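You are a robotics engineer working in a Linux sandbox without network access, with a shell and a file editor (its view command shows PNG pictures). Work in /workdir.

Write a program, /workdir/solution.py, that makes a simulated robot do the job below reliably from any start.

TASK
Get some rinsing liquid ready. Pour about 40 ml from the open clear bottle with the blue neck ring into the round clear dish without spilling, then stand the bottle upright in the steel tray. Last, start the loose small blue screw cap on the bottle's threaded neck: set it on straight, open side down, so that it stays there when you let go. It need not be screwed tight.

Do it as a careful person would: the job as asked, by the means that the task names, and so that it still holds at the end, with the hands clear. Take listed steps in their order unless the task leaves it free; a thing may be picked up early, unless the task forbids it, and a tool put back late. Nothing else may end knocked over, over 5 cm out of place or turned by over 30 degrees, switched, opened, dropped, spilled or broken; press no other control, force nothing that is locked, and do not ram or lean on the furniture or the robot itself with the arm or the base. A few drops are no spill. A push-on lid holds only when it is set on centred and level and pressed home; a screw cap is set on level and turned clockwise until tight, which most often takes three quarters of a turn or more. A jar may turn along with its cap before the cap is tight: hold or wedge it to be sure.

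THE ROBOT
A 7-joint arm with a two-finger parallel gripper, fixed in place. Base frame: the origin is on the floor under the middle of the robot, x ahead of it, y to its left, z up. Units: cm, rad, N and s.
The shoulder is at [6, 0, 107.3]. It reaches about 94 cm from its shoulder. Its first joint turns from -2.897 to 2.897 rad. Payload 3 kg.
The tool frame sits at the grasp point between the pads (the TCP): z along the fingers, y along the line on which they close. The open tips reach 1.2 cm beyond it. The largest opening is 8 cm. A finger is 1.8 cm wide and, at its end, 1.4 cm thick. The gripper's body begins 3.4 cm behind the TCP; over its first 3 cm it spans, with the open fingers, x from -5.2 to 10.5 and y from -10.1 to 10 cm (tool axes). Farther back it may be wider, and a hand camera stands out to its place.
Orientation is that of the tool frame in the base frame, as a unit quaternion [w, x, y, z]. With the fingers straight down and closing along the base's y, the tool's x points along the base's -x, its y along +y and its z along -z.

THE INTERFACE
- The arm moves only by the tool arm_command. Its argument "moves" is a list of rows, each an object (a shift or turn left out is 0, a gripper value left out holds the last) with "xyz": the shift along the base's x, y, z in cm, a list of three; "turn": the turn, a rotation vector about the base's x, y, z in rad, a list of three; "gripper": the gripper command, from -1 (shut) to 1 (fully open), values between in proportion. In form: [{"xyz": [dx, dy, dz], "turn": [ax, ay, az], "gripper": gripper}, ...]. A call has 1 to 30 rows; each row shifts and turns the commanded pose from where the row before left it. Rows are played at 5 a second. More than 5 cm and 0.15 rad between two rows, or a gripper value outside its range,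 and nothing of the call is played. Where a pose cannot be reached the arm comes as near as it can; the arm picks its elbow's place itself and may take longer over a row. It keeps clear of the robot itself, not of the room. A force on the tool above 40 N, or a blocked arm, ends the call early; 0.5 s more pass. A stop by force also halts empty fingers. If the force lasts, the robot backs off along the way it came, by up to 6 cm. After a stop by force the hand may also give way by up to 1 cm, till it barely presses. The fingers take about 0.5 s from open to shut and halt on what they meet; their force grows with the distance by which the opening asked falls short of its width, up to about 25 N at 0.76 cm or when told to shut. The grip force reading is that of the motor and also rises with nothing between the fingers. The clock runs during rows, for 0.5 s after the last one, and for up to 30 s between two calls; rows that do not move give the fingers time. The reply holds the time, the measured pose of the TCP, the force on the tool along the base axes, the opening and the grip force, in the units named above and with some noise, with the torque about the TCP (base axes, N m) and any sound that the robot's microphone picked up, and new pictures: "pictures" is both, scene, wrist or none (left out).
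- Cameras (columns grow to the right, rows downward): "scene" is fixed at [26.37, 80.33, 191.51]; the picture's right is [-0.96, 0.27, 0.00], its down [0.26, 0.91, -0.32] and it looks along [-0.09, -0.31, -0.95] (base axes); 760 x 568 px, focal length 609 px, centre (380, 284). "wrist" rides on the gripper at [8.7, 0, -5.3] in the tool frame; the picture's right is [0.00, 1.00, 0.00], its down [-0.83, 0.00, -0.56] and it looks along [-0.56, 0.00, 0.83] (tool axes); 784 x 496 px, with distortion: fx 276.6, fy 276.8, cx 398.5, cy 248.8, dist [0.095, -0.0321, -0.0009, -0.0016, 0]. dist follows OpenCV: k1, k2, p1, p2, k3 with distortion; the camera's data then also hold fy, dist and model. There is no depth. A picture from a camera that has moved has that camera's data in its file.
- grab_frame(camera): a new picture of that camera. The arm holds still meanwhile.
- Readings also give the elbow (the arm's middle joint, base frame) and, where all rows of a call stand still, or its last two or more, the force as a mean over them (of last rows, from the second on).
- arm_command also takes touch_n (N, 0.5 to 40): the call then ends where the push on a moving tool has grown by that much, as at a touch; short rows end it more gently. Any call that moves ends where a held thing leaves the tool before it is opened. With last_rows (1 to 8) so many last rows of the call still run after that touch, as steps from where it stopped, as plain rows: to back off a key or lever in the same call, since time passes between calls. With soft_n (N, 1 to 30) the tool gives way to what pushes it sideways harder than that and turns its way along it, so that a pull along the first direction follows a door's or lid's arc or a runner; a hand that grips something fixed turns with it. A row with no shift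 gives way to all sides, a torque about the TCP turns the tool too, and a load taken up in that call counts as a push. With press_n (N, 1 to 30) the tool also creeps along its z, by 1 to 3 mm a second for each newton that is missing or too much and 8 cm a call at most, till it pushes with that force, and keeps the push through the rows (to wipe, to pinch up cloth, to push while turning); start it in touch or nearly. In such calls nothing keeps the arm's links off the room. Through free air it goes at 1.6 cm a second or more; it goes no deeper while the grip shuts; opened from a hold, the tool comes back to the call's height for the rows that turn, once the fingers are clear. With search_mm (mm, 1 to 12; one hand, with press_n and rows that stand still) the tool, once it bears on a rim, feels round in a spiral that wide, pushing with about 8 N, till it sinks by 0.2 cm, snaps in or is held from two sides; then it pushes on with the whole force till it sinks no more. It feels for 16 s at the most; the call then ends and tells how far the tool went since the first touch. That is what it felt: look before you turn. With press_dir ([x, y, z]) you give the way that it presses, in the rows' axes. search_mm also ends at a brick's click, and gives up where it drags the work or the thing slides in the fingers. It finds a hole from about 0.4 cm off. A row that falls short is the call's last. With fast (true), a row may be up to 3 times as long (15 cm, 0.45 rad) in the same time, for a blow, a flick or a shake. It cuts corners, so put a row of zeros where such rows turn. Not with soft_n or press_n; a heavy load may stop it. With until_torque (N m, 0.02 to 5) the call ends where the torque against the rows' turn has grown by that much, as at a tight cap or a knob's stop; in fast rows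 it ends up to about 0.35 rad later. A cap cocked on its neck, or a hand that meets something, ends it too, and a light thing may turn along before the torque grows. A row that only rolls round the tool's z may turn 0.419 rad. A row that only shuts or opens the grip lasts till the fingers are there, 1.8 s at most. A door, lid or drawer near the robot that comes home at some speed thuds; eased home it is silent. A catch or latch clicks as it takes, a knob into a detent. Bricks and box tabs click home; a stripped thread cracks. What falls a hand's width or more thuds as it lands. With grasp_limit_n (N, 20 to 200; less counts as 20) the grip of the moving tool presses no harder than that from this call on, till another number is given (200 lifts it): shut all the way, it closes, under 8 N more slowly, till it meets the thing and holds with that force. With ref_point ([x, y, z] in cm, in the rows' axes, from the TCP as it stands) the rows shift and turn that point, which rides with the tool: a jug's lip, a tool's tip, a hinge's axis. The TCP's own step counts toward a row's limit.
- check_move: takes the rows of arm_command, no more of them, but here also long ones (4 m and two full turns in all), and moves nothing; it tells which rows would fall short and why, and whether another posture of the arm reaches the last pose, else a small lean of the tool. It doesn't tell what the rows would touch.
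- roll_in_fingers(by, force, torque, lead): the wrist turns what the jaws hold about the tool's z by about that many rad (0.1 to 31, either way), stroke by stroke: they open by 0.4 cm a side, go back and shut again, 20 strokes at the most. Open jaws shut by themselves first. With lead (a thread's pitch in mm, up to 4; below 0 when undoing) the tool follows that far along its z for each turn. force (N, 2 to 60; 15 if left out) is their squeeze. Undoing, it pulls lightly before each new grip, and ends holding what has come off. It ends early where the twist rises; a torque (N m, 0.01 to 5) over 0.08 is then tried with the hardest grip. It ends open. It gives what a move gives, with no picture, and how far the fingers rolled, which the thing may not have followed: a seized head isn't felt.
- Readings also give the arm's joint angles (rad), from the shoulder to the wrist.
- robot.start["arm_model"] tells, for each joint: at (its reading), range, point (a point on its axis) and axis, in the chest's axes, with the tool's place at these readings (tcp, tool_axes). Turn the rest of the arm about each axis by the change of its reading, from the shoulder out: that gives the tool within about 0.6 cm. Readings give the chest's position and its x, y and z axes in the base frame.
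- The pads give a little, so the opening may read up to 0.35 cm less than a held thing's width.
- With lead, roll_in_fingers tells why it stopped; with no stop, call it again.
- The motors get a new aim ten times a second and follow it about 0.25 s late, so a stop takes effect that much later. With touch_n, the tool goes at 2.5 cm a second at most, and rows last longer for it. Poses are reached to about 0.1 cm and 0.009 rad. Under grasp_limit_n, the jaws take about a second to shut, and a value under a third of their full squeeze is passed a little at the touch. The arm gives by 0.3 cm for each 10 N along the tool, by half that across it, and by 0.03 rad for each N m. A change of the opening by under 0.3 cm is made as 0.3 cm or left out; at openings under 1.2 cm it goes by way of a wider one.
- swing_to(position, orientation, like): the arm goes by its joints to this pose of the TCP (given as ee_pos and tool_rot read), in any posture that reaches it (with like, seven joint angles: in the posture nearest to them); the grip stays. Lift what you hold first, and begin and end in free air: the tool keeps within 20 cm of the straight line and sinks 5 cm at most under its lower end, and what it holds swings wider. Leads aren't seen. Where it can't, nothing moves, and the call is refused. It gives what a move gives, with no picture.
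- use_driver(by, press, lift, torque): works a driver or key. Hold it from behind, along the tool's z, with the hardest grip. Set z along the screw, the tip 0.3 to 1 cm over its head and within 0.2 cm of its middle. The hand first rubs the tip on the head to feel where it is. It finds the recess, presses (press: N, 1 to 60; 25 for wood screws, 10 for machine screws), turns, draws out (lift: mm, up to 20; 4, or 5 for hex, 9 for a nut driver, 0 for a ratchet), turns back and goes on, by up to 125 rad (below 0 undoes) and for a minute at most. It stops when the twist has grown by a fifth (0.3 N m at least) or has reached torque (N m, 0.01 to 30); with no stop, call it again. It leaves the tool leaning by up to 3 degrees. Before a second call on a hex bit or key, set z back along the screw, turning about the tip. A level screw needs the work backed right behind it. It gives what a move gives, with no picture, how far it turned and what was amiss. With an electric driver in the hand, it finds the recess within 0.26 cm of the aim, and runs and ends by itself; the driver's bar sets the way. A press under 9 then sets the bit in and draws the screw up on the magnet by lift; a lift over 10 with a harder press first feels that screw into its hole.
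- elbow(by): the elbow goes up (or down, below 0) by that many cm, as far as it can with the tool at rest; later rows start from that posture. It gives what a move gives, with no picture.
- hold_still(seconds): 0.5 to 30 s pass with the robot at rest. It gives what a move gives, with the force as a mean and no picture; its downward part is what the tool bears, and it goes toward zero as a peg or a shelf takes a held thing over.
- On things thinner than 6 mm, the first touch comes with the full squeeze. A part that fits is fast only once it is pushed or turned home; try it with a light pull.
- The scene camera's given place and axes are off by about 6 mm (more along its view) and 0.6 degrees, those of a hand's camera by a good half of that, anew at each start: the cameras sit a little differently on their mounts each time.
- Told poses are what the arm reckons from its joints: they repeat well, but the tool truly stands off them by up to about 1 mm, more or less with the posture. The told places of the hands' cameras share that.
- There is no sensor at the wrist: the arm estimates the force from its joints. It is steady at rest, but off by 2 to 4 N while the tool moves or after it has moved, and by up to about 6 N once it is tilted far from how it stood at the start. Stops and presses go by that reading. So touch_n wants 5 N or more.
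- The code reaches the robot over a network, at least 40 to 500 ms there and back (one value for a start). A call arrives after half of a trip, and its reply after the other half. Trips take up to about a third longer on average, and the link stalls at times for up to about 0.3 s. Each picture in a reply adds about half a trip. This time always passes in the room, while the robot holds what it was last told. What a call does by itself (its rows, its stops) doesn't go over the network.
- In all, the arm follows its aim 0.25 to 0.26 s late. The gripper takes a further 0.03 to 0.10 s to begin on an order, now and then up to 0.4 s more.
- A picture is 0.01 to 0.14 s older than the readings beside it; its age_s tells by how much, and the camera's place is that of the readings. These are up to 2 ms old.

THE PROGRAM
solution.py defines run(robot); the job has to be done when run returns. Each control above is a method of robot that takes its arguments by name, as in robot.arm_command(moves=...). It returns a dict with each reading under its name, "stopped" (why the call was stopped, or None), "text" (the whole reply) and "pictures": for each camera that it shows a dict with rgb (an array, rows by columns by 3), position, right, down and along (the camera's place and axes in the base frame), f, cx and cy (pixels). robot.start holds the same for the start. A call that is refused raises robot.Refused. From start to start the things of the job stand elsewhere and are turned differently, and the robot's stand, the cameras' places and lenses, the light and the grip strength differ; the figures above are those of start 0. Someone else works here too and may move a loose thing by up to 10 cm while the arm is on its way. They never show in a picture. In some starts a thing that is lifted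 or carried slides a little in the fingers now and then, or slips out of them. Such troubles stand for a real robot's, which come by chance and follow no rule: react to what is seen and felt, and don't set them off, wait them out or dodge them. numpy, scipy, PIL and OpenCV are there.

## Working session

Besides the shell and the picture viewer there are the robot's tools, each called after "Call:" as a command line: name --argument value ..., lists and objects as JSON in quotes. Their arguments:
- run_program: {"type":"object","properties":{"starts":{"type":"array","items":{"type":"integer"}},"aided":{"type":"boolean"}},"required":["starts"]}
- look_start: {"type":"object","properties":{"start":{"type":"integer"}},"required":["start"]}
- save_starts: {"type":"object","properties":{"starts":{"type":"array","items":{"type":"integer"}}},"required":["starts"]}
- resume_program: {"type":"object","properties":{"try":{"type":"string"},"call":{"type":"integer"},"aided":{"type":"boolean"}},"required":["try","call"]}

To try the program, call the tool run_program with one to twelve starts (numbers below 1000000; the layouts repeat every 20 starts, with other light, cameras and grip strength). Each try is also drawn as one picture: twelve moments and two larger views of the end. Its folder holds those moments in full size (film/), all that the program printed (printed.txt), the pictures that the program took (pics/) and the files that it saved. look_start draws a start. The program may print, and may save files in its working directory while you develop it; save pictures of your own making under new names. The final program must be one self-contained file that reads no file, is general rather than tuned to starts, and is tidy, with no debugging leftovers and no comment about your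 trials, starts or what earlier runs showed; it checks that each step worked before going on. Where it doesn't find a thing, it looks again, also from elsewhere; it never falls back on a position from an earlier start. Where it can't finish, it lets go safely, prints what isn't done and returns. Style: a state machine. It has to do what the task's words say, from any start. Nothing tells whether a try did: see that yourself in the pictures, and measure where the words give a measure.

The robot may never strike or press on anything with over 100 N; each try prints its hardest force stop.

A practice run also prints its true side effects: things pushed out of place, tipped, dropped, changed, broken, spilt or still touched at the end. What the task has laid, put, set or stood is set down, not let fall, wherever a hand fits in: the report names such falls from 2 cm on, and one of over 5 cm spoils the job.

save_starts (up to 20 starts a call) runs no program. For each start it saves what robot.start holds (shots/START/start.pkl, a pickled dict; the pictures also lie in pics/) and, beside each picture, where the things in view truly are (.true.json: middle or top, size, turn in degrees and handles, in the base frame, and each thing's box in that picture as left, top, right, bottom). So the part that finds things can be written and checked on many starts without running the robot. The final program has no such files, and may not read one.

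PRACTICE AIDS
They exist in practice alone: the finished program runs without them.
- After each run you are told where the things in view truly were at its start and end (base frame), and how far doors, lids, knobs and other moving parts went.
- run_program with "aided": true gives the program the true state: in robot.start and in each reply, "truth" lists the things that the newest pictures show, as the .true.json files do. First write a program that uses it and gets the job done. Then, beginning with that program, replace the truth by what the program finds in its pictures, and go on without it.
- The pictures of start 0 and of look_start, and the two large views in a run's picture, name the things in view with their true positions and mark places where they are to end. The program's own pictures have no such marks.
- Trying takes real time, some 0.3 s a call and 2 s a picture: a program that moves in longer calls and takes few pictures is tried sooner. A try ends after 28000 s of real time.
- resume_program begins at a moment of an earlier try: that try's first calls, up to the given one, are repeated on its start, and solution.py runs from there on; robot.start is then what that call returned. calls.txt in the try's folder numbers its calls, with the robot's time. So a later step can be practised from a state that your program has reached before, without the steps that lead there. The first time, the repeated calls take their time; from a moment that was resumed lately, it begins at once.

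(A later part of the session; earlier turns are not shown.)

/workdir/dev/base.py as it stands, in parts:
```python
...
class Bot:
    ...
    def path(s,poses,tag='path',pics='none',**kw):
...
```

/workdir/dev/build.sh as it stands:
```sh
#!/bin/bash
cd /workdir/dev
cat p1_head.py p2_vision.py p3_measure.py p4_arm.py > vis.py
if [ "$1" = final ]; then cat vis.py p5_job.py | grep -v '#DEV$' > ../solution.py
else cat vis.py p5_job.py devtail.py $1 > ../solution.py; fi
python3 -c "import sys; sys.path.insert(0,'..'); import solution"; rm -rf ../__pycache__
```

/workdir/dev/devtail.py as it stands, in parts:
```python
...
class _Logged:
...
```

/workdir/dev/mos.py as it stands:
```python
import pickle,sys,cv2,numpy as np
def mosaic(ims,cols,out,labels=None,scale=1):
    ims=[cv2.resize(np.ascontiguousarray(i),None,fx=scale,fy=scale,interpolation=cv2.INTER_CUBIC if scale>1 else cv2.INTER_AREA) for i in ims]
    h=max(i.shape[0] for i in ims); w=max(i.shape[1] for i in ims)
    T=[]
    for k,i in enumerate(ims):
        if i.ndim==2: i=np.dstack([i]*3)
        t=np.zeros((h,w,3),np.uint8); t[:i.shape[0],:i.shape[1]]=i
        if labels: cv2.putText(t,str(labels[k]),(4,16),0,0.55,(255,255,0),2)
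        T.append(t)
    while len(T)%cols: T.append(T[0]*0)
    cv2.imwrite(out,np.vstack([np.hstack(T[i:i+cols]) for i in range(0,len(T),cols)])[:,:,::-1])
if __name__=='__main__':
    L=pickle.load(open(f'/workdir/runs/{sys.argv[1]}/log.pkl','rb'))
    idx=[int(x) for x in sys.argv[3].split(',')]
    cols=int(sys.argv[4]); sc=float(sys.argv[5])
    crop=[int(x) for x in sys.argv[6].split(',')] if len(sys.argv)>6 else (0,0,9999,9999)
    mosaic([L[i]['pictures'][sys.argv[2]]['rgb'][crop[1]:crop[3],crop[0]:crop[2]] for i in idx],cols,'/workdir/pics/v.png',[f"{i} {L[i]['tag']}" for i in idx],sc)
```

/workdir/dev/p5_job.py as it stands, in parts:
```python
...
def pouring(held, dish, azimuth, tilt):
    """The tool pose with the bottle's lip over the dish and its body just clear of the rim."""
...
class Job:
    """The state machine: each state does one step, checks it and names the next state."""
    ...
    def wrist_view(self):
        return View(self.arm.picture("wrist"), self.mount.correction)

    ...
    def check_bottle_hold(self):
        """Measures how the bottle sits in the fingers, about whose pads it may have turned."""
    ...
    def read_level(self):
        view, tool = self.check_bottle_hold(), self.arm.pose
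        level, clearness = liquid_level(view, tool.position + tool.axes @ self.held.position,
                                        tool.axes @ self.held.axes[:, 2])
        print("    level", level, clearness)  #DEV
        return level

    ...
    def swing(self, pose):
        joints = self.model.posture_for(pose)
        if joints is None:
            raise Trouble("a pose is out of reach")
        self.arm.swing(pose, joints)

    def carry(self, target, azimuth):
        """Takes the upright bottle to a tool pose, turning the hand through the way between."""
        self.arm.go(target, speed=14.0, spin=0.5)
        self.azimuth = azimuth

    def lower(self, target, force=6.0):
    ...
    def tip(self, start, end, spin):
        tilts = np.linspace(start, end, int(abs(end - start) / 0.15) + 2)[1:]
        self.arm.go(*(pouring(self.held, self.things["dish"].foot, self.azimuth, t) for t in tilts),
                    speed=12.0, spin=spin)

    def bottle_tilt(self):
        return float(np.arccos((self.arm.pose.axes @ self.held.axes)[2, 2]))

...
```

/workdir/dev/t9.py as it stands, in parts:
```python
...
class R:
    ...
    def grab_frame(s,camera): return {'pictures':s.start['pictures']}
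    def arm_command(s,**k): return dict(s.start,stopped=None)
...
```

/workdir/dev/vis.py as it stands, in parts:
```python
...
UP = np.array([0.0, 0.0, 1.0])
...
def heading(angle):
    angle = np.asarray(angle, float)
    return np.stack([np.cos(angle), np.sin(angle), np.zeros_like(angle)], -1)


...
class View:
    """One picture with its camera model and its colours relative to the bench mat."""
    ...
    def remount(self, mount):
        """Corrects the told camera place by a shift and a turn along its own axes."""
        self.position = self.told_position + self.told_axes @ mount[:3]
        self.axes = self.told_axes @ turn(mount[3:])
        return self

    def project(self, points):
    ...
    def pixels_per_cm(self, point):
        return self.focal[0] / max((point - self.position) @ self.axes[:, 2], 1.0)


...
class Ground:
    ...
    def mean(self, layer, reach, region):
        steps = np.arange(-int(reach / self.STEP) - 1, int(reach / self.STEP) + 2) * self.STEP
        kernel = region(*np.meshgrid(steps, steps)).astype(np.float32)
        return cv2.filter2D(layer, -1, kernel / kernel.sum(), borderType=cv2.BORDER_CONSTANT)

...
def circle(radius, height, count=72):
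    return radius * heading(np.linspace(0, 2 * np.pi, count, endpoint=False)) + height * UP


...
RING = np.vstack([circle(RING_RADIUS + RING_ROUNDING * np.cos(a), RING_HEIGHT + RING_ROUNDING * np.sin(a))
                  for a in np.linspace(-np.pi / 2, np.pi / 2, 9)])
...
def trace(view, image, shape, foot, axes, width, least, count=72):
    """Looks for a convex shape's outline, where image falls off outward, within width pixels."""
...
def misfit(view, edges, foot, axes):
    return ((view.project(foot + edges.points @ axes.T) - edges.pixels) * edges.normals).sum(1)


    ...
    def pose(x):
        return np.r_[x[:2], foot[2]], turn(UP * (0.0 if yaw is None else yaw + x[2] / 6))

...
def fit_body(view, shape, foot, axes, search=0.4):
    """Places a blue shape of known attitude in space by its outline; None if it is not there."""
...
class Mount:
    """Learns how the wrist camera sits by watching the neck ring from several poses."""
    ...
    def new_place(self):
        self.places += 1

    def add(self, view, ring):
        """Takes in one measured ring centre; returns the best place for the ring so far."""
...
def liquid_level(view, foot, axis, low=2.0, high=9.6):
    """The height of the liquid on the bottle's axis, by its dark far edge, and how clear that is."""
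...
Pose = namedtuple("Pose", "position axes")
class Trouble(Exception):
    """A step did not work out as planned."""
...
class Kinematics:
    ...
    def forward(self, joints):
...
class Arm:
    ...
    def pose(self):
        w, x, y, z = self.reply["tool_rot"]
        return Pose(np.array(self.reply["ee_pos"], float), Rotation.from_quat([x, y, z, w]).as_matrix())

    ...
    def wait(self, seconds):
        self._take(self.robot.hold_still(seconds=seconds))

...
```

```bash
cd /workdir/dev; python3 - <<'E'
s=open('p5_job.py').read()
s=s.replace("""            raise Trouble("a pose is out of reach")
        self.arm.swing(pose, joints)
""","""            raise Trouble("a pose is out of reach")
        start = self.arm.joints
        parts = int(np.abs(joints - start).max() / 2.2) + 1
        for share in np.arange(1, parts) / parts:
            midway = start + share * (joints - start)
            self.arm.swing(self.model.forward(midway)[0], midway)
        self.arm.swing(pose, joints)
""")
open('p5_job.py','w').write(s)
E
cat > e3.py <<'E'

def _series(self,n,tag):
    for k in range(n):
        self.robot.tag=tag
        view=self.wrist_view(); tool=self.arm.pose
        print('   S',tag,k,liquid_level(view, tool.position + tool.axes @ self.held.position, tool.axes @ self.held.axes[:, 2]))
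def _pour(self):
    dish=self.things['dish']
    self.things['dish']=dish._replace(foot=dish.foot-14*heading(self.azimuth))
    self.carry(pouring(self.held, self.things["dish"].foot, self.azimuth, 0.0), self.azimuth)
    self.arm.wait(8.0); self.read_level(); _series(self,2,'full')
    for deg in (86.2,):
        self.tip(0,np.radians(deg),0.5)
        self.arm.wait(12.0)
        self.check_bottle_hold()
        print('tool tilt',np.degrees(np.arccos(self.arm.pose.axes[2,0])),'bottle',np.degrees(self.bottle_tilt()))
        self.tip(np.radians(deg),0,0.6)
        _series(self,16,'early')
        self.arm.wait(2.0); _series(self,5,'mid')
        self.arm.wait(8.0); self.read_level(); _series(self,3,'late')
    pickle=__import__('pickle'); pickle.dump((tuple(self.held),self.mount.correction),open('held.pkl','wb'))
    return None
Job.pour=_pour
E
./build.sh e3.py
```

```text
(no output)
```

Call:
run_program --starts '[20,24]' --aided true

```text
start 20: the program ran to its end; ended at 99 s after 58 calls; force stops 0; side effects: spilled 47 ml or g; alcohol is still touched; something was spilt; picture: runs/010_start20/film.png
truly, at the start (base frame, cm): alcohol bottle middle [26.5, 78.0, 93.4], turned -134.0 degrees; rinsing dish middle [44.3, 67.2, 88.0], turned -74.0 degrees; steel parts tray top [-1.6, 65.6, 86.3], turned 97.0 degrees; lid middle [12.0, 65.0, 86.8], turned 0.0 degrees
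truly, at the end (base frame, cm): alcohol bottle middle [20.1, 65.8, 98.7], turned -149.0 degrees; rinsing dish middle [44.3, 67.2, 88.0], turned -74.0 degrees; wire splice middle [23.0, 85.5, 86.3], turned -5.0 degrees; steel parts tray middle [-1.6, 65.6, 87.1], turned 99.0 degrees; green circuit board middle [10.0, 86.0, 86.7], turned 5.0 degrees; marker pen middle [-5.5, 83.5, 86.9], turned 4.0 degrees; precision screwdriver middle [38.5, 92.1, 86.8], turned -104.0 degrees; blue circuit board middle [10.0, 97.0, 86.7], turned 12.0 degrees; red circuit board middle [21.0, 100.0, 86.7], turned -8.0 degrees; aluminium work block middle [-5.0, 91.0, 87.0], turned 20.0 degrees; insulating tape middle [33.0, 102.0, 86.9], turned 0.0 degrees; precision screwdriver middle [-1.7, 98.5, 86.8], turned -66.0 degrees; cell charger button middle [12.8, 107.5, 88.2], slid to -0.0 (shut 0.0, open 0.2); cell tester button middle [47.8, 98.5, 88.2], slid to -0.0 (shut 0.0, open 0.2)
truly, parts that move: cell charger button slides from 0 (shut) to 2 (open) mm: -0 at the start, -0 to -0 on the way, -0 at the end; cell tester button slides from 0 (shut) to 2 (open) mm: -0 at the start, -0 to -0 on the way, -0 at the end
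65.068 86.04 ] score 0.65 err [-0.024  0.068  0.04 ] 
    see dish [44.356 67.256 86.04 ] score 0.55 err [0.056 0.056 0.04 ] 
    see cap [12.028 65.083 86.04 ] score 0.99 err [0.028 0.083 0.04 ] 
    see cap [11.97  65.051 86.04 ] score 0.64 err [-0.03   0.051  0.04 ] 
    ring in hand [ 4.628 -0.169 -0.007] lean [ 0.    -0.333 -2.096] 5.54
    level 7.300000000000004 0.841793417930603
    ring in hand [ 4.557 -0.184 -0.01 ] lean [ 0.    -0.303 -2.308] 5.54
32 s: go_to_dish
    merit 0.4977581163181616 -57.00000000000001
    ring in hand [ 4.552 -0.168 -0.008] lean [ 0.    -0.329 -2.111] 5.54
    level 7.320000000000005 0.875423789024353
37 s: _pour
    ring in hand [ 4.562 -0.178 -0.034] lean [ 0.     0.    -2.237] 5.54
    level 7.260000000000005 0.8488301038742065
   S full 0 (7.260000000000005, 0.8471125364303589)
   S full 1 (7.260000000000005, 0.8393135666847229)
    ring in hand [ 4.518 -0.151 -0.071] lean [ 0.     0.466 -1.919] 5.52
tool tilt 86.21539617275454 bottle 85.74867223080517
   S early 0 (4.240000000000002, 0.33434391021728516)
   S early 1 (5.120000000000003, 0.823843777179718)
   S early 2 (5.120000000000003, 0.8067888021469116)
   S early 3 (5.120000000000003, 0.7974393367767334)
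   S early 4 (5.120000000000003, 0.8139071464538574)
   S early 5 (5.120000000000003, 0.8003954887390137)
   S early 6 (5.120000000000003, 0.800575315952301)
   S early 7 (5.120000000000003, 0.7965946197509766)
   S early 8 (5.120000000000003, 0.790570080280304)
   S early 9 (5.120000000000003, 0.7898886203765869)
   S early 10 (5.120000000000003, 0.7953832149505615)
   S early 11 (5.120000000000003, 0.8007268905639648)
   S early 12 (5.120000000000003, 0.7981315851211548)
   S early 13 (5.120000000000003, 0.7908611297607422)
   S early 14 (5.120000000000003, 0.798881471157074)
   S early 15 (5.120000000000003, 0.7984936833381653)
   S mid 0 (5.120000000000003, 0.7800567746162415)
   S mid 1 (5.120000000000003, 0.7835798859596252)
   S mid 2 (5.140000000000002, 0.7773119807243347)
   S mid 3 (5.140000000000002, 0.7726942300796509)
   S mid 4 (5.120000000000003, 0.786440908908844)
    ring in hand [ 4.586 -0.168 -0.041] lean [ 0.     0.087 -2.092] 5.52
    level 5.100000000000003 0.7749598026275635
   S late 0 (5.100000000000003, 0.7709856033325195)
   S late 1 (5.100000000000003, 0.7709597945213318)
   S late 2 (5.080000000000003, 0.7770313024520874)
NOT done: pour 40 ml into the dish
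NOT done: stand the bottle in the tray
NOT done: start the cap on the neck

start 24: the program ran to its end; ended at 83 s after 57 calls; force stops 0; side effects: spilled 41 ml or g; alcohol is still touched; something was spilt; picture: runs/010_start24/film.png
truly, at the start (base frame, cm): alcohol bottle middle [16.0, 70.5, 93.4], turned 170.0 degrees; rinsing dish middle [37.3, 69.0, 88.0], turned 149.0 degrees; steel parts tray top [1.8, 68.6, 86.3], turned 3.0 degrees; lid middle [7.0, 60.0, 86.8], turned 0.0 degrees
truly, at the end (base frame, cm): alcohol bottle middle [13.3, 65.3, 98.5], turned 154.0 degrees; rinsing dish middle [37.3, 69.0, 88.0], turned 149.0 degrees; steel parts tray middle [1.8, 68.6, 87.1], turned 5.0 degrees; wire splice middle [18.0, 80.5, 86.3], turned -5.0 degrees; green circuit board middle [5.0, 81.0, 86.7], turned 5.0 degrees; precision screwdriver middle [33.5, 87.1, 86.8], turned -104.0 degrees; red circuit board middle [16.0, 95.0, 86.7], turned -8.0 degrees; insulating tape middle [28.0, 97.0, 86.9], turned 0.0 degrees; cell tester button middle [42.8, 93.5, 88.2], slid to -0.0 (shut 0.0, open 0.2); cell tester middle [40.0, 97.0, 87.6], turned 0.0 degrees; rechargeable cell middle [21.3, 106.5, 86.7], turned 180.0 degrees; rechargeable cell middle [24.8, 106.5, 86.7], turned 180.0 degrees
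truly, parts that move: cell charger button slides from 0 (shut) to 2 (open) mm: -0 at the start, -0 to -0 on the way, -0 at the end; cell tester button slides from 0 (shut) to 2 (open) mm: -0 at the start, -0 to -0 on the way, -0 at the end
 [ 1.71  68.607 86.042] score 0.55 err [-0.09   0.007  0.042] 
    see dish [37.412 68.836 86.042] score 0.66 err [ 0.112 -0.164  0.042] 
    see cap [ 7.108 60.05  86.042] score 0.76 err [0.108 0.05  0.042] 
    see dish [37.419 68.939 86.042] score 0.68 err [ 0.119 -0.061  0.042] 
    ring in hand [4.518 0.115 0.015] lean [ 0.    -0.1    1.455] 5.52
    level 7.300000000000004 0.8469364643096924
    ring in hand [4.524 0.117 0.003] lean [-0.     0.048  1.487] 5.52
26 s: go_to_dish
    merit 0.4977581163181616 -57.00000000000001
    ring in hand [4.503 0.074 0.034] lean [ 0.    -0.343  0.938] 5.52
    level 7.300000000000004 0.7947101593017578
30 s: _pour
    ring in hand [4.56  0.094 0.027] lean [ 0.    -0.261  1.182] 5.52
    level 7.300000000000004 0.7005255222320557
   S full 0 (7.300000000000004, 0.7046385407447815)
   S full 1 (7.300000000000004, 0.7067619562149048)
    ring in hand [ 4.62   0.065 -0.146] lean [-0.     1.887  0.81 ] 5.5
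tool tilt 85.7847575265234 bottle 83.89160821630821
   S early 0 (4.420000000000002, 0.40404531359672546)
   S early 1 (5.100000000000003, 0.8974623084068298)
   S early 2 (5.120000000000003, 0.8654016852378845)
   S early 3 (5.140000000000002, 0.8724918961524963)
   S early 4 (5.140000000000002, 0.8951942920684814)
   S early 5 (5.140000000000002, 0.8570615649223328)
   S early 6 (5.120000000000003, 0.8481464385986328)
   S early 7 (5.120000000000003, 0.8691138029098511)
   S early 8 (5.140000000000002, 0.8785293698310852)
   S early 9 (5.140000000000002, 0.8862544298171997)
   S early 10 (5.140000000000002, 0.8710097670555115)
   S early 11 (5.140000000000002, 0.8490062355995178)
   S early 12 (5.140000000000002, 0.8447589874267578)
   S early 13 (5.120000000000003, 0.8766595125198364)
   S early 14 (5.140000000000002, 0.865480363368988)
   S early 15 (5.140000000000002, 0.8577482104301453)
   S mid 0 (5.160000000000003, 0.8653674721717834)
   S mid 1 (5.160000000000003, 0.850514829158783)
   S mid 2 (5.160000000000003, 0.8654302358627319)
   S mid 3 (5.180000000000003, 0.8375140428543091)
   S mid 4 (5.180000000000003, 0.8447926044464111)
    ring in hand [4.547 0.09  0.029] lean [ 0.    -0.286  1.136] 5.5
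    level 5.380000000000003 0.6501092314720154
   S late 0 (5.380000000000003, 0.6566982269287109)
   S late 1 (5.380000000000003, 0.6406547427177429)
   S late 2 (5.380000000000003, 0.6810571551322937)
NOT done: pour 40 ml into the dish
NOT done: stand the bottle in the tray
NOT done: start the cap on the neck
```

```bash
cd /workdir/dev; cat > replay.py <<'E'
"""replay a run's log through its own solution.py; dumps per-picture job state to runs/X/states.pkl"""
import pickle,sys,os,io,contextlib,importlib.util,numpy as np
def states(run):
    d=f'/workdir/runs/{run}'
    if os.path.exists(d+'/states.pkl'): return pickle.load(open(d+'/states.pkl','rb'))
    L=pickle.load(open(d+'/log.pkl','rb'))
    spec=importlib.util.spec_from_file_location('sol',d+'/solution.py'); m=importlib.util.module_from_spec(spec); spec.loader.exec_module(m)
    S={}
    class End(BaseException): pass
    class R:
        class Refused(Exception): pass
        start=L[0]; i=0; tag=''
        def __getattr__(s,name):
            def f(**k):
                s.i+=1
                if s.i>=len(L) or not L[s.i]['tag'].startswith(name): raise End()
                if name=='grab_frame':
                    S[s.i]=dict(tag=L[s.i]['tag'].split(':')[1],mount=job.mount.correction.copy(),held=None if job.held is None else tuple(job.held),tool=tuple(job.arm.pose),carrying=job.carrying,things={k:tuple(v) for k,v in job.things.items()},opening=job.arm.opening)
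                return L[s.i]
            return f
    job=m.Job(R())
    with contextlib.redirect_stdout(io.StringIO()):
        try: job.run()
        except End: print('ended early',file=sys.stderr)
    pickle.dump(S,open(d+'/states.pkl','wb')); return S
E
cat > t10.py <<'E'
import sys,pickle,numpy as np
from vis import *
from replay import states
np.set_printoptions(precision=3,suppress=True,linewidth=170)
for run in sys.argv[1:]:
    S=states(run); L=pickle.load(open(f'/workdir/runs/{run}/log.pkl','rb')); print(run)
    h0=None
    for i,s in S.items():
        if s['carrying']!='bottle' or 'wrist' not in L[i]['pictures'] or s['tag'] in('early','mid'): continue
        v=View(L[i]['pictures']['wrist'],s['mount']); tool=Pose(*s['tool'])
        if h0 is None:
            h0=Pose(*s['held']); print('  hold at grasp',h0.position)
        ax=tool.axes@h0.axes; ft=tool.position+tool.axes@h0.position
        f=fit_body(v,RING,ft,ax,0.8); ring=f+13.1*ax[:,2]
        tilt=np.degrees(np.arccos(ax[2,2]))
        lv=liquid_level(v,ft,ax[:,2]) if tilt<5 else (0,0)
        print('  ',i,s['tag'],'tilt %.2f'%tilt,'ring px',v.project(ring),'range %.2f'%np.linalg.norm(ring-v.position),'level %.2f %.2f'%lv, 'cam in tool',(v.told_position-tool.position)@tool.axes)
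E
python3 t10.py 008_start13 009_start1 009_start2 009_start3 010_start20 010_start24
```

```text
008_start13
  hold at grasp [-8.573  0.048  0.017]
   16 grasp_bottle tilt 0.00 ring px [404.346 275.002] range 6.46 level 7.22 0.84 cam in tool [ 8.7    0.118 -5.444]
   18 grasp_bottle tilt 0.00 ring px [404.39  274.972] range 6.45 level 7.26 0.85 cam in tool [ 8.72   0.108 -5.441]
   21 go_to_dish tilt 1.95 ring px [404.424 275.009] range 6.45 level 7.24 0.73 cam in tool [ 8.668  0.152 -5.414]
   23 pour tilt 59.73 ring px [404.245 274.978] range 6.43 level 0.00 0.00 cam in tool [ 8.664  0.181 -5.418]
   27 pour tilt 84.84 ring px [404.156 275.006] range 6.43 level 0.00 0.00 cam in tool [ 8.601  0.1   -5.398]
   30 pour tilt 2.44 ring px [404.25  274.894] range 6.44 level 5.80 0.71 cam in tool [ 8.711  0.106 -5.386]
   32 pour tilt 59.61 ring px [404.028 275.083] range 6.43 level 0.00 0.00 cam in tool [ 8.635  0.173 -5.448]
   36 pour tilt 86.68 ring px [404.17  274.851] range 6.42 level 0.00 0.00 cam in tool [ 8.59   0.138 -5.411]
   39 pour tilt 2.62 ring px [404.409 275.101] range 6.47 level 5.02 0.72 cam in tool [ 8.719  0.142 -5.412]
   42 stand_bottle tilt 2.54 ring px [404.104 275.073] range 6.45 level 4.98 0.74 cam in tool [ 8.685  0.112 -5.471]
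009_start1
  hold at grasp [-8.487  0.061  0.017]
   16 grasp_bottle tilt 0.00 ring px [394.513 255.814] range 6.48 level 7.24 0.79 cam in tool [ 8.7    0.129 -5.293]
   18 grasp_bottle tilt 0.00 ring px [394.669 255.942] range 6.50 level 7.30 0.90 cam in tool [ 8.7    0.118 -5.274]
   21 go_to_dish tilt 3.09 ring px [394.639 256.045] range 6.51 level 7.30 0.72 cam in tool [ 8.692  0.114 -5.257]
   23 pour tilt 58.98 ring px [394.386 255.966] range 6.47 level 0.00 0.00 cam in tool [ 8.798  0.126 -5.361]
   27 pour tilt 85.52 ring px [394.388 256.147] range 6.48 level 0.00 0.00 cam in tool [ 8.735  0.125 -5.394]
   30 pour tilt 3.90 ring px [394.491 256.27 ] range 6.50 level 5.36 0.73 cam in tool [ 8.683  0.129 -5.278]
   33 stand_bottle tilt 3.09 ring px [394.164 255.958] range 6.47 level 5.32 0.81 cam in tool [ 8.686  0.132 -5.332]
009_start2
  hold at grasp [-8.581 -0.012 -0.002]
   16 grasp_bottle tilt 0.08 ring px [399.071 261.568] range 6.34 level 7.32 0.88 cam in tool [ 8.709 -0.042 -5.482]
   18 grasp_bottle tilt 0.00 ring px [399.132 261.516] range 6.34 level 7.30 0.91 cam in tool [ 8.69  -0.075 -5.487]
   21 go_to_dish tilt 0.94 ring px [398.999 261.579] range 6.35 level 7.32 0.82 cam in tool [ 8.731 -0.044 -5.463]
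   23 pour tilt 59.57 ring px [398.915 261.744] range 6.33 level 0.00 0.00 cam in tool [ 8.582 -0.039 -5.454]
   27 pour tilt 84.72 ring px [398.959 261.894] range 6.33 level 0.00 0.00 cam in tool [ 8.533 -0.053 -5.418]
   30 pour tilt 1.27 ring px [399.015 261.702] range 6.34 level 5.84 0.81 cam in tool [ 8.719 -0.002 -5.463]
   32 pour tilt 59.58 ring px [398.779 261.971] range 6.34 level 0.00 0.00 cam in tool [ 8.575 -0.028 -5.413]
   36 pour tilt 84.83 ring px [398.855 262.054] range 6.33 level 0.00 0.00 cam in tool [ 8.531 -0.048 -5.413]
   39 pour tilt 1.20 ring px [398.993 261.904] range 6.34 level 5.56 0.80 cam in tool [ 8.724 -0.004 -5.495]
   41 pour tilt 60.16 ring px [399.89  260.882] range 6.38 level 0.00 0.00 cam in tool [ 8.529 -0.024 -5.437]
   45 pour tilt 84.83 ring px [399.788 260.852] range 6.36 level 0.00 0.00 cam in tool [ 8.546 -0.022 -5.433]
   48 pour tilt 1.20 ring px [399.868 260.676] range 6.36 level 5.72 0.68 cam in tool [ 8.722 -0.019 -5.477]
   50 pour tilt 59.33 ring px [399.845 261.054] range 6.39 level 0.00 0.00 cam in tool [ 8.536  0.002 -5.413]
   54 pour tilt 85.64 ring px [399.705 260.926] range 6.36 level 0.00 0.00 cam in tool [ 8.524 -0.054 -5.418]
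   57 pour tilt 1.49 ring px [399.779 260.642] range 6.38 level 5.52 0.70 cam in tool [ 8.69  -0.023 -5.457]
   59 pour tilt 58.97 ring px [399.77  260.968] range 6.39 level 0.00 0.00 cam in tool [ 8.555 -0.042 -5.461]
   63 pour tilt 87.01 ring px [399.779 260.913] range 6.38 level 0.00 0.00 cam in tool [ 8.518 -0.019 -5.423]
   66 pour tilt 1.32 ring px [399.71  260.721] range 6.37 level 5.08 0.71 cam in tool [ 8.707 -0.028 -5.484]
   69 stand_bottle tilt 0.57 ring px [399.855 260.762] range 6.39 level 2.22 0.74 cam in tool [ 8.697 -0.055 -5.463]
009_start3
  hold at grasp [-8.525  0.073  0.014]
   16 grasp_bottle tilt 0.00 ring px [390.056 264.551] range 6.71 level 7.24 0.86 cam in tool [ 8.68   0.092 -5.443]
   18 grasp_bottle tilt 0.00 ring px [389.969 264.586] range 6.72 level 7.32 0.85 cam in tool [ 8.72   0.06  -5.406]
   21 go_to_dish tilt 1.63 ring px [390.02  264.586] range 6.72 level 7.30 0.71 cam in tool [ 8.681  0.109 -5.378]
   23 pour tilt 59.11 ring px [389.915 264.793] range 6.71 level 0.00 0.00 cam in tool [ 8.623  0.099 -5.398]
   27 pour tilt 84.72 ring px [389.764 264.741] range 6.69 level 0.00 0.00 cam in tool [ 8.615  0.108 -5.42 ]
   30 pour tilt 1.89 ring px [389.795 264.633] range 6.71 level 6.00 0.77 cam in tool [ 8.699  0.094 -5.395]
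   32 pour tilt 59.25 ring px [389.765 264.978] range 6.72 level 0.00 0.00 cam in tool [ 8.621  0.091 -5.412]
   36 pour tilt 86.26 ring px [389.704 264.813] range 6.70 level 0.00 0.00 cam in tool [ 8.635  0.122 -5.388]
   39 pour tilt 2.57 ring px [389.664 264.814] range 6.72 level 5.18 0.76 cam in tool [ 8.688  0.088 -5.399]
   42 stand_bottle tilt 2.36 ring px [389.479 264.588] range 6.69 level 5.18 0.64 cam in tool [ 8.697  0.036 -5.424]
010_start20
  hold at grasp [-8.51   0.033 -0.034]
   17 grasp_bottle tilt 0.00 ring px [389.884 276.457] range 6.32 level 7.34 0.86 cam in tool [ 8.72  -0.11  -5.338]
   19 grasp_bottle tilt nan ring px [389.928 276.374] range 6.32 level 0.00 0.00 cam in tool [ 8.68  -0.123 -5.361]
   22 go_to_dish tilt 2.19 ring px [389.979 276.403] range 6.32 level 7.28 0.89 cam in tool [ 8.695 -0.118 -5.369]
   25 _pour tilt 2.19 ring px [390.037 276.443] range 6.32 level 7.26 0.87 cam in tool [ 8.695 -0.129 -5.388]
   26 full tilt 2.19 ring px [390.    276.409] range 6.32 level 7.26 0.87 cam in tool [ 8.695 -0.129 -5.388]
   27 full tilt 2.19 ring px [390.048 276.372] range 6.32 level 7.26 0.87 cam in tool [ 8.695 -0.129 -5.388]
   30 full tilt 86.22 ring px [389.958 277.027] range 6.31 level 0.00 0.00 cam in tool [ 8.638 -0.086 -5.402]
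   56 late tilt 2.20 ring px [390.279 276.898] range 6.31 level 5.10 0.82 cam in tool [ 8.707 -0.113 -5.39 ]
   57 late tilt 2.20 ring px [390.303 276.782] range 6.30 level 5.10 0.82 cam in tool [ 8.707 -0.113 -5.39 ]
   58 late tilt 2.20 ring px [390.337 276.894] range 6.31 level 5.10 0.82 cam in tool [ 8.707 -0.114 -5.4  ]
010_start24
  hold at grasp [-8.568 -0.01   0.018]
   16 grasp_bottle tilt 0.08 ring px [398.608 262.527] range 6.06 level 7.28 0.84 cam in tool [ 8.663  0.036 -5.264]
   18 grasp_bottle tilt 0.00 ring px [398.678 262.658] range 6.07 level 7.28 0.85 cam in tool [ 8.68   0.036 -5.269]
   21 go_to_dish tilt 1.15 ring px [398.534 262.567] range 6.06 level 7.26 0.81 cam in tool [ 8.659 -0.003 -5.231]
   24 _pour tilt 0.95 ring px [398.422 262.485] range 6.04 level 7.32 0.78 cam in tool [ 8.71   0.016 -5.224]
   25 full tilt 0.95 ring px [398.538 262.564] range 6.06 level 7.32 0.77 cam in tool [ 8.71   0.025 -5.226]
   26 full tilt 0.95 ring px [398.51  262.535] range 6.05 level 7.32 0.79 cam in tool [ 8.71   0.016 -5.224]
   29 full tilt 85.78 ring px [398.535 263.144] range 6.06 level 0.00 0.00 cam in tool [ 8.763  0.014 -5.381]
   55 late tilt 1.85 ring px [398.155 262.985] range 6.05 level 5.38 0.80 cam in tool [ 8.7    0.022 -5.247]
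   56 late tilt 1.85 ring px [398.187 262.943] range 6.05 level 5.38 0.80 cam in tool [ 8.7    0.022 -5.247]
   57 late tilt 1.85 ring px [398.161 262.944] range 6.05 level 5.38 0.83 cam in tool [ 8.7    0.022 -5.247]/workdir/dev/t10.py:15: RuntimeWarning: invalid value encountered in arccos
  tilt=np.degrees(np.arccos(ax[2,2]))
```

```bash
cd /workdir/dev; cat > t11.py <<'E'
import sys,pickle,numpy as np
from vis import *
from replay import states
np.set_printoptions(precision=3,suppress=True,linewidth=170)
for run in sys.argv[1:]:
    S=states(run); L=pickle.load(open(f'/workdir/runs/{run}/log.pkl','rb'))
    A=[];B=[];Rr=[];I=[]
    for i,s in S.items():
        if 'wrist' not in L[i]['pictures']: continue
        p=L[i]['pictures']['wrist']; u,_,vt=np.linalg.svd(np.c_[p['right'],p['down'],p['along']]); ax=u@vt
        tool=Pose(*s['tool'])
        A.append(np.c_[tool.axes,np.eye(3)]); B.append(np.array(p['position'])-tool.position); Rr.append(Rotation.from_matrix(tool.axes.T@ax)); I.append(i)
    x=np.linalg.lstsq(np.vstack(A),np.concatenate(B),rcond=None)[0]
    res=(np.vstack(A)@x-np.concatenate(B)).reshape(-1,3)
    R=Rotation.concatenate(Rr); rv=(R*R.mean().inv()).as_rotvec()
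    print(run,'c',x[:3],'d',x[3:],'res',res.std(0),'max',np.abs(res).max(),'rot sd',rv.std(0))
    if run=='009_start2':
        print(L[16].keys(), L[16]['pictures']['wrist'].keys(), L[16]['text']); print({k:v for k,v in L[16]['pictures']['wrist'].items() if k!='rgb'})
E
python3 t11.py 008_start13 009_start1 009_start2 009_start3 010_start20 010_start24
```

```text
008_start13 c [ 8.657  0.002 -5.35 ] d [-0.06  -0.136  0.054] res [0.015 0.017 0.014] max 0.043775508783333805 rot sd [0.001 0.001 0.001]
009_start1 c [ 8.662 -0.003 -5.365] d [ 0.084 -0.136  0.037] res [0.021 0.02  0.018] max 0.08559829912577843 rot sd [0.001 0.001 0.001]
009_start2 c [ 8.655 -0.011 -5.35 ] d [-0.126 -0.     0.046] res [0.018 0.023 0.022] max 0.08688139698699215 rot sd [0.001 0.001 0.001]
dict_keys(['stopped', 'text', 'taken', 'truth', 'pictures', 'tag', 'kw']) dict_keys(['position', 'right', 'down', 'along', 'f', 'cx', 'cy', 'fy', 'dist', 'model', 'age_s', 'rgb']) taken
{'position': array([ 16.11,  55.96, 103.37]), 'right': array([ 0.314, -0.949, -0.001]), 'down': array([-0.532, -0.175, -0.828]), 'along': array([ 0.786,  0.261, -0.561]), 'f': 276.6, 'cx': 398.5, 'cy': 248.8, 'fy': 276.8, 'dist': array([ 0.095, -0.032, -0.001, -0.002,  0.   ]), 'model': 'radial', 'age_s': 0.026}
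009_start3 c [ 8.65   0.008 -5.346] d [-0.094 -0.017  0.042] res [0.022 0.023 0.015] max 0.06338064857132242 rot sd [0.002 0.001 0.001]
010_start20 c [ 8.676  0.035 -5.348] d [-0.053  0.149  0.042] res [0.009 0.012 0.016] max 0.04602360884280943 rot sd [0.001 0.001 0.001]
010_start24 c [ 8.663  0.012 -5.366] d [0.115 0.016 0.025] res [0.013 0.013 0.013] max 0.04319890297053153 rot sd [0.001 0.001 0.001]
```

```bash
cd /workdir/dev; python3 - <<'E'
import pickle
from mos import mosaic
ims=[];lab=[]
for s,idx in ((1,(62,77,81,83,85)),(2,(98,109,113,115,117)),(3,(71,82,86,88,90))):
    L=pickle.load(open(f'/workdir/runs/009_start{s}/log.pkl','rb'))
    for i in idx: ims.append(L[i]['pictures']['wrist']['rgb'][110:430,270:530]); lab.append(f's{s} {i}')
mosaic(ims,5,'/workdir/pics/v.png',lab,1.15)
E
```

```text
(no output)
```

View /workdir/pics/v.png

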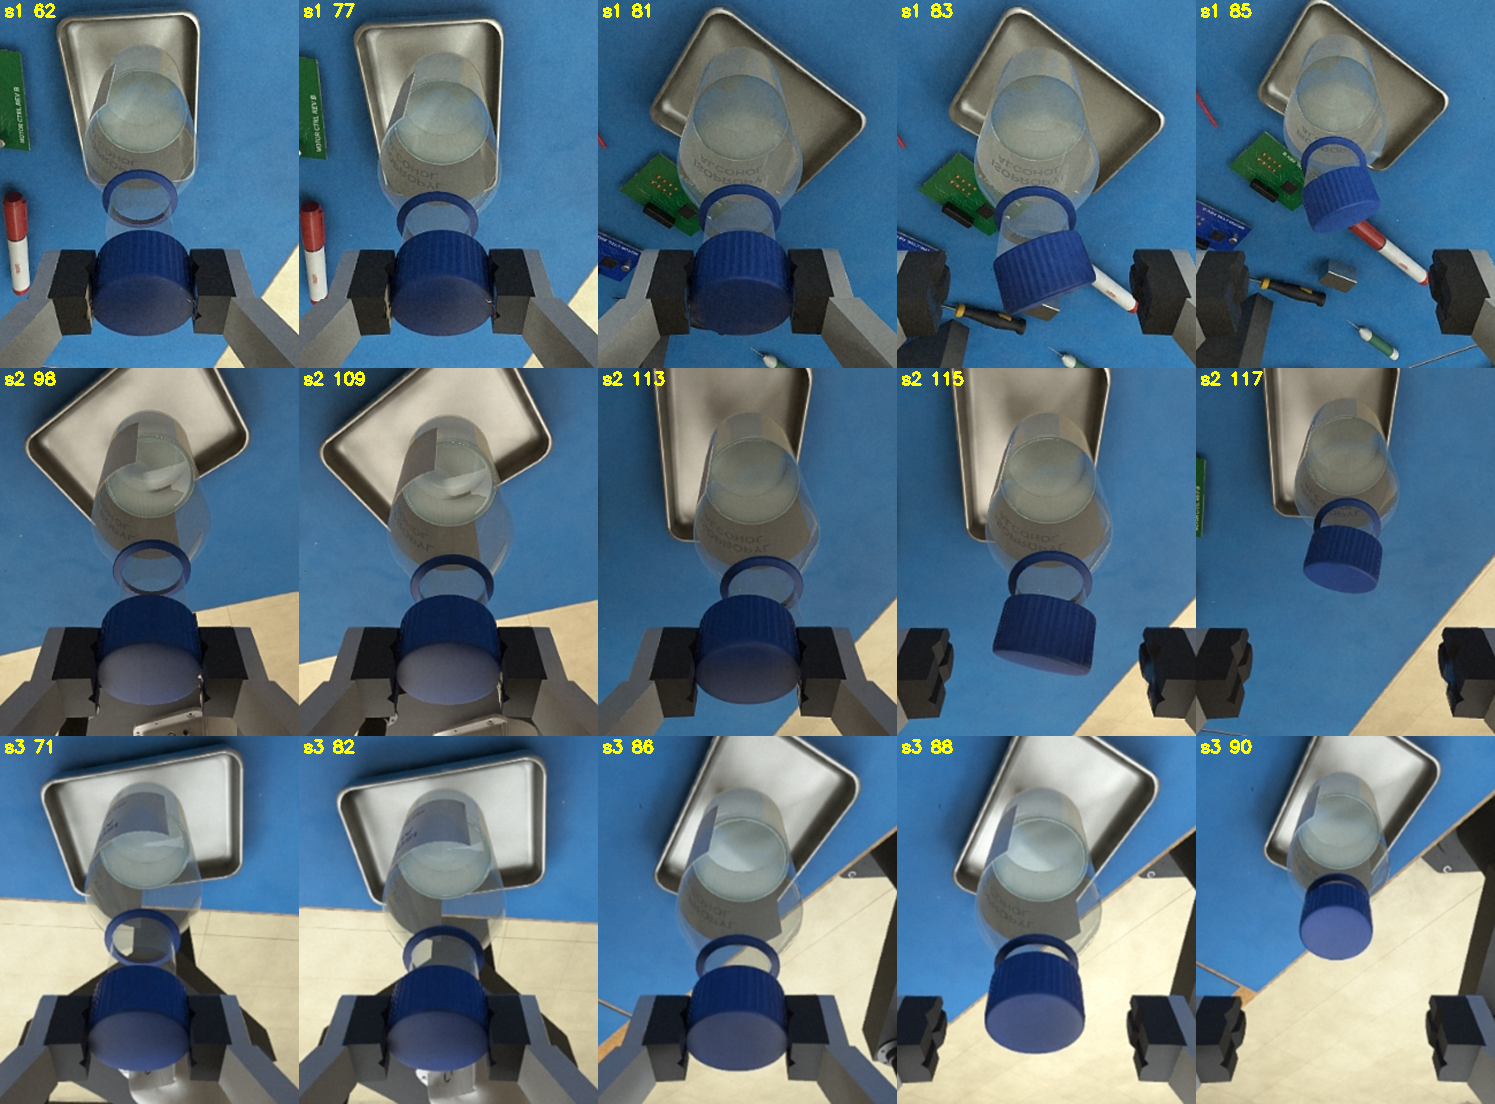

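```bash
cd /workdir/dev; cat > off.py <<'E'
import sys,pickle,numpy as np
from vis import *
from replay import states
np.set_printoptions(precision=3,suppress=True,linewidth=170)
class Run:
    def __init__(s,run):
        s.S=states(run); s.L=pickle.load(open(f'/workdir/runs/{run}/log.pkl','rb'))
        st=s.L[0]; w,x,y,z=st['tool_rot']; R=Rotation.from_quat([x,y,z,w]).as_matrix(); v=View(st['pictures']['wrist'])
        s.cam=Pose((v.told_position-st['ee_pos'])@R,R.T@v.told_axes); s.mount=Mount(); s.cache={}
    def idx(s,*tags): return [i for i,t in s.S.items() if t['tag'] in tags and 'wrist' in s.L[i]['pictures']]
    def tool(s,i): return Pose(*s.S[i]['tool'])
    def view(s,i):
        if i not in s.cache:
            t=s.tool(i); p=dict(s.L[i]['pictures']['wrist']); ax=t.axes@s.cam.axes
            p.update(position=t.position+t.axes@s.cam.position,right=ax[:,0],down=ax[:,1],along=ax[:,2]); s.cache[i]=View(p)
        return s.cache[i].remount(s.mount.correction)
    def truth(s,i,name):
        for t in s.L[i].get('truth',[]):
            if t['name']==name: return np.array(t.get('centre',t.get('top')))
    def calibrate(s,tags=('view_bottle','grasp_bottle','stand_bottle','view_neck'),verbose=False):
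        last=None
        for i in s.idx(*tags):
            if s.S[i]['carrying']=='bottle': continue
            k=s.S[i]['things']['bottle'][0]; v=s.view(i)
            f=fit_body(v,RING,k,np.eye(3),0.8)
            if f is None:
                continue
            grp={'view_bottle':0,'grasp_bottle':0,'stand_bottle':1,'view_neck':2}[s.S[i]['tag']]
            if grp!=last: s.mount.new_place(); last=grp
            s.ring=s.mount.add(v,f+13.1*UP)
            if verbose: print('   ',i,s.S[i]['tag'],s.ring,s.mount.correction)
E
cat > t12.py <<'E'
from off import *
for run in sys.argv[1:]:
    r=Run(run); r.calibrate(); print(run,r.mount.correction,r.ring)
    # residual of each neck sighting
    for i in r.idx('view_neck'):
        v=r.view(i); f=fit_body(v,RING,r.ring-13.1*UP,np.eye(3))
        print('    neck',i,'resid px',v.project(f+13.1*UP)-v.project(r.ring),'free',f+13.1*UP-r.ring)
    I=[i for i in r.idx('view_cap','grasp_cap') if r.S[i]['carrying'] is None]
    foot=np.array(r.S[I[-1]]['things']['cap'][0])
    def shape(p): return np.vstack([circle(p[0],0),circle(p[1],p[2])])
    p=np.array([1.5,1.5,1.6])
    for it in range(4):
        E=[]
        for i in I:
            v=r.view(i); e=trace(v,v.dye,shape(p),foot,np.eye(3),max(2.5,(0.3 if it<2 else 0.1)*v.pixels_per_cm(foot)),0.008,count=120)
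            E.append((v,e,p.copy()))
        def res(x):
            out=[]
            for v,e,p0 in E:
                t=e.points[:,2]/p0[2]; rad=np.linalg.norm(e.points[:,:2],axis=1); new=(1-t)*x[3]+t*x[4]; old=(1-t)*p0[0]+t*p0[1]
                pts=np.c_[e.points[:,:2]*(new/old)[:,None],t*x[5]]
                out.append(misfit(v,e._replace(points=pts),x[:3],np.eye(3)))
            return np.concatenate(out)
        x=least_squares(res,np.r_[foot,p],loss='cauchy',f_scale=0.5).x; foot,p=x[:3],x[3:]
    print('    cap foot',foot,'shape',p,'rms',np.median(np.abs(res(x))),'in tool at grasp',(foot-r.tool(I[-1]).position)@r.tool(I[-1]).axes)
    for i in r.idx('grasp_cap','view_neck','set_cap')[2:11]:
        v=r.view(i); t=r.tool(i); h=Pose(*r.S[r.idx('view_neck')[0]]['held'])
        f=fit_body(v,shape(p),t.position+t.axes@h.position,t.axes@h.axes)
        print('    in hand',i,None if f is None else (f-t.position)@t.axes,'ring in tool',(r.ring-t.position)@t.axes)
E
python3 t12.py 008_start13 009_start1 009_start2 009_start3
```

```text
008_start13 [ 0.046 -0.187  0.553 -0.002  0.007 -0.001] [ 9.499 66.428 99.49 ]
    neck 65 resid px [0.02  0.434] free [-0.025 -0.     0.012]
    neck 67 resid px [ 0.059 -0.056] free [ 0.024 -0.004  0.022]
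    neck 69 resid px [ 0.398 -0.267] free [0.047 0.013 0.033]
    neck 71 resid px [-0.13  -0.213] free [-0.005  0.003 -0.012]
    cap foot [ 7.003 54.954 85.86 ] shape [1.418 1.466 1.604] rms 0.26066784358967243 in tool at grasp [ 0.03  -0.002  1.71 ]
    in hand 59 [0.051 0.033 1.694] ring in tool [  9.839  -6.486 -11.906]
    in hand 61 None ring in tool [  9.846  -6.479 -11.886]
    in hand 63 [0.029 0.047 1.712] ring in tool [ 9.782 -6.559 10.674]
    in hand 65 [0.04  0.035 1.697] ring in tool [ 0.117 -0.103 11.25 ]
    in hand 67 [0.04  0.037 1.703] ring in tool [ 0.102 -0.115  4.31 ]
    in hand 69 [0.023 0.016 1.713] ring in tool [ 0.152 -0.071  4.33 ]
    in hand 71 None ring in tool [0.143 0.016 4.301]
    in hand 72 None ring in tool [0.143 0.016 4.301]
    in hand 76 [0.082 0.024 1.667] ring in tool [0.136 0.018 3.451]
009_start1 [ 0.263  0.126  0.239 -0.002  0.008  0.006] [13.889 65.151 99.499]
    neck 56 resid px [0.006 0.661] free [ 0.005 -0.014  0.122]
    neck 58 resid px [1.203 0.561] free [-0.062  0.004  0.008]
    neck 60 resid px [-0.303 -0.664] free [ 0.067 -0.02   0.032]
    neck 62 resid px [ 0.758 -0.851] free [ 0.068 -0.021  0.013]
    cap foot [11.844 55.169 85.92 ] shape [1.486 1.477 1.517] rms 0.2776267106188376 in tool at grasp [-0.322 -0.031  1.611]
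    in hand 50 [-0.29  -0.041  1.585] ring in tool [ -8.625  -5.956 -11.961]
    in hand 52 [-0.284  0.015  1.453] ring in tool [ -8.629  -5.947 -11.931]
    in hand 54 None ring in tool [-8.605 -5.982 10.501]
    in hand 56 [-0.273  0.009  1.439] ring in tool [-0.197 -0.015 11.202]
    in hand 58 [-0.299  0.004  1.464] ring in tool [-0.217 -0.031  4.342]
    in hand 60 [-0.283  0.013  1.438] ring in tool [-0.181 -0.091  4.211]
    in hand 62 [-0.286 -0.     1.441] ring in tool [-0.136 -0.152  4.23 ]
    in hand 63 [-0.276  0.013  1.433] ring in tool [-0.136 -0.152  4.23 ]
    in hand 67 [-0.28   0.006  1.436] ring in tool [-0.226 -0.244  3.48 ]
009_start2 [-0.059  0.177  0.651  0.001 -0.    -0.002] [15.07  68.865 99.559]
    neck 92 resid px [-0.082  0.065] free [ 0.055 -0.002  0.117]
    neck 94 resid px [ 0.162 -0.209] free [-0.004 -0.007 -0.017]
    neck 96 resid px [ 0.174 -0.174] free [0.057 0.028 0.06 ]
    neck 98 resid px [-0.423  0.065] free [-0.024 -0.014 -0.018]
    cap foot [ 6.865 60.014 85.948] shape [1.486 1.468 1.536] rms 0.37007263764853293 in tool at grasp [0.084 0.024 1.612]
    in hand 86 [0.11  0.025 1.593] ring in tool [ 10.185  -6.511 -12.033]
    in hand 88 [0.119 0.004 1.489] ring in tool [ 10.183  -6.502 -12.013]
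    in hand 90 [ 0.111 -0.011  1.496] ring in tool [10.236 -6.633 10.436]
    in hand 92 [ 0.016 -0.007  1.649] ring in tool [ 0.113 -0.085 11.12 ]
    in hand 94 [ 0.024 -0.006  1.647] ring in tool [ 0.188 -0.037  4.401]
    in hand 96 [-0.038 -0.021  1.662] ring in tool [0.113 0.057 4.221]
    in hand 98 [-0.027 -0.009  1.643] ring in tool [0.065 0.1   4.221]
    in hand 99 [-0.003 -0.014  1.633] ring in tool [0.065 0.1   4.221]
    in hand 103 [-0.    -0.009  1.629] ring in tool [0.149 0.137 3.451]
009_start3 [ 0.321  0.056  0.199  0.002  0.002 -0.   ] [32.248 43.239 99.458]
    neck 65 resid px [ 0.078 -0.03 ] free [ 0.046 -0.036  0.109]
    neck 67 resid px [0.597 0.218] free [-0.058  0.006 -0.044]
    neck 69 resid px [-0.315 -0.071] free [-0.006  0.014 -0.009]
    neck 71 resid px [ 0.278 -0.385] free [0.077 0.066 0.086]
    cap foot [47.259 30.359 85.934] shape [1.476 1.461 1.519] rms 0.2621492479903478 in tool at grasp [ 0.036 -0.11   1.526]
    in hand 59 [ 0.075 -0.12   1.505] ring in tool [-19.747  -0.883 -11.969]
    in hand 61 [0.068 0.041 1.509] ring in tool [-19.751  -0.884 -11.904]
    in hand 63 [0.067 0.031 1.51 ] ring in tool [-19.726  -0.859  10.594]
    in hand 65 [0.047 0.036 1.522] ring in tool [ 0.158 -0.024 11.262]
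    in hand 67 [0.037 0.035 1.526] ring in tool [ 0.1   -0.154  4.322]
    in hand 69 [0.04  0.031 1.526] ring in tool [ 0.231 -0.013  4.152]
    in hand 71 [0.131 0.027 1.471] ring in tool [0.156 0.07  4.152]
    in hand 72 [0.117 0.029 1.479] ring in tool [0.156 0.07  4.152]
    in hand 76 [0.126 0.022 1.474] ring in tool [0.142 0.16  3.342]
```

```bash
cd /workdir/dev; ls ../runs/009_start5/film; cat > e4.py <<'E'

def run(robot):
    r=_Logged(robot)
    L=_pickle.load(open('/workdir/runs/009_start5/log.pkl','rb')) if False else None
    try:
        r.grab_frame(camera='wrist'); r.grab_frame(camera='scene')
        rep=r.hold_still(seconds=1.0); print(rep['text'])
        r.grab_frame(camera='wrist')
        rep=r.arm_command(moves=[{'gripper':1},{},{},{}],pictures='both'); print(rep['text'])
        rep=r.hold_still(seconds=1.0)
        r.grab_frame(camera='wrist')
    finally: _pickle.dump(r.log,open('log.pkl','wb'))
E
./build.sh e4.py
```

```text
00_0s.png
01_0s.png
02_0s.png
03_8s.png
04_15s.png
05_15s.png
06_21s.png
07_21s.png
08_27s.png
09_33s.png
10_33s.png
11_33s.png
```

Call:
resume_program --try "009_start5" --call 19 --aided true

```text
start 5: the program ran to its end; ended at 40 s after 7 calls; force stops 0; side effects: none; picture: runs/011_start5/film.png
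truly, at the start (base frame, cm): alcohol bottle middle [24.2, 73.8, 93.4], turned 51.0 degrees; rinsing dish middle [52.5, 67.3, 88.0], turned 122.0 degrees; steel parts tray top [1.3, 65.0, 86.3], turned -66.0 degrees; lid middle [12.0, 60.0, 86.8], turned 0.0 degrees; steel parts tray middle [1.3, 65.0, 87.1], turned -64.0 degrees
truly, at the end (base frame, cm): alcohol bottle middle [42.4, 70.8, 93.5], turned 38.0 degrees; rinsing dish middle [52.5, 67.3, 88.0], turned 122.0 degrees; steel parts tray top [1.3, 65.0, 86.3], turned -66.0 degrees; lid middle [12.0, 60.0, 86.8], turned 0.0 degrees; precision screwdriver middle [38.5, 87.1, 86.8], turned -104.0 degrees; wire splice middle [23.0, 80.5, 86.3], turned -5.0 degrees; cell tester button middle [47.8, 93.5, 88.2], slid to -0.0 (shut 0.0, open 0.2); sponge middle [67.0, 83.0, 87.6]; cell tester middle [45.0, 97.0, 87.6], turned 0.0 degrees; insulating tape middle [33.0, 97.0, 86.9], turned 0.0 degrees; green circuit board middle [10.0, 81.0, 86.7], turned 5.0 degrees; red circuit board middle [21.0, 95.0, 86.7], turned -8.0 degrees; precision screwdriver middle [82.8, 78.6, 86.8], turned -87.0 degrees; steel parts tray middle [1.3, 65.0, 87.1], turned -64.0 degrees; blue circuit board middle [10.0, 92.0, 86.7], turned 12.0 degrees; rechargeable cell middle [29.8, 106.5, 86.7], turned 180.0 degrees
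truly, parts that move: cell charger button slides from 0 (shut) to 2 (open) mm: -0 at the start, -0 to -0 on the way, -0 at the end; cell tester button slides from 0 (shut) to 2 (open) mm: -0 at the start, -0 to -0 on the way, -0 at the end
time_s: 35.0
ee_pos: [41.86, 66.92, 99.79]
tool_rot: [-0.047, 0.701, 0.025, 0.711]
ft_force: [-0.5, 1.3, 0.1]
mean force: [-0.58, 1.22, 0.03]
wrist_torque: [-0.18, 0.13, 0.1]
gripper_width: 0.0
gripper_force: 28.2
joint angles: [1.571, 0.747, -0.344, 1.597, -1.669, 1.166, -0.733]
elbow: [8.82, 27.2, 125.19]
chest position: [-0.01, -0.0, 107.3]
chest axes: [[1.0, 0.0, 0.0], [0.0, 1.0, 0.0], [0.0, 0.0, 1.0]]
time_s: 37.2
ee_pos: [41.86, 66.92, 99.78]
tool_rot: [-0.047, 0.701, 0.026, 0.711]
ft_force: [-0.7, 1.1, -0.1]
mean force: [-0.56, 1.18, -0.04]
wrist_torque: [-0.19, 0.12, 0.1]
gripper_width: 8.01
gripper_force: 0.1
joint angles: [1.571, 0.747, -0.344, 1.597, -1.669, 1.166, -0.733]
elbow: [8.82, 27.2, 125.19]
joints allow a turn about the tool's z of: [2.793, -2.793]
chest position: [-0.01, -0.0, 107.3]
chest axes: [[1.0, 0.0, 0.0], [0.0, 1.0, 0.0], [0.0, 0.0, 1.0]]
```

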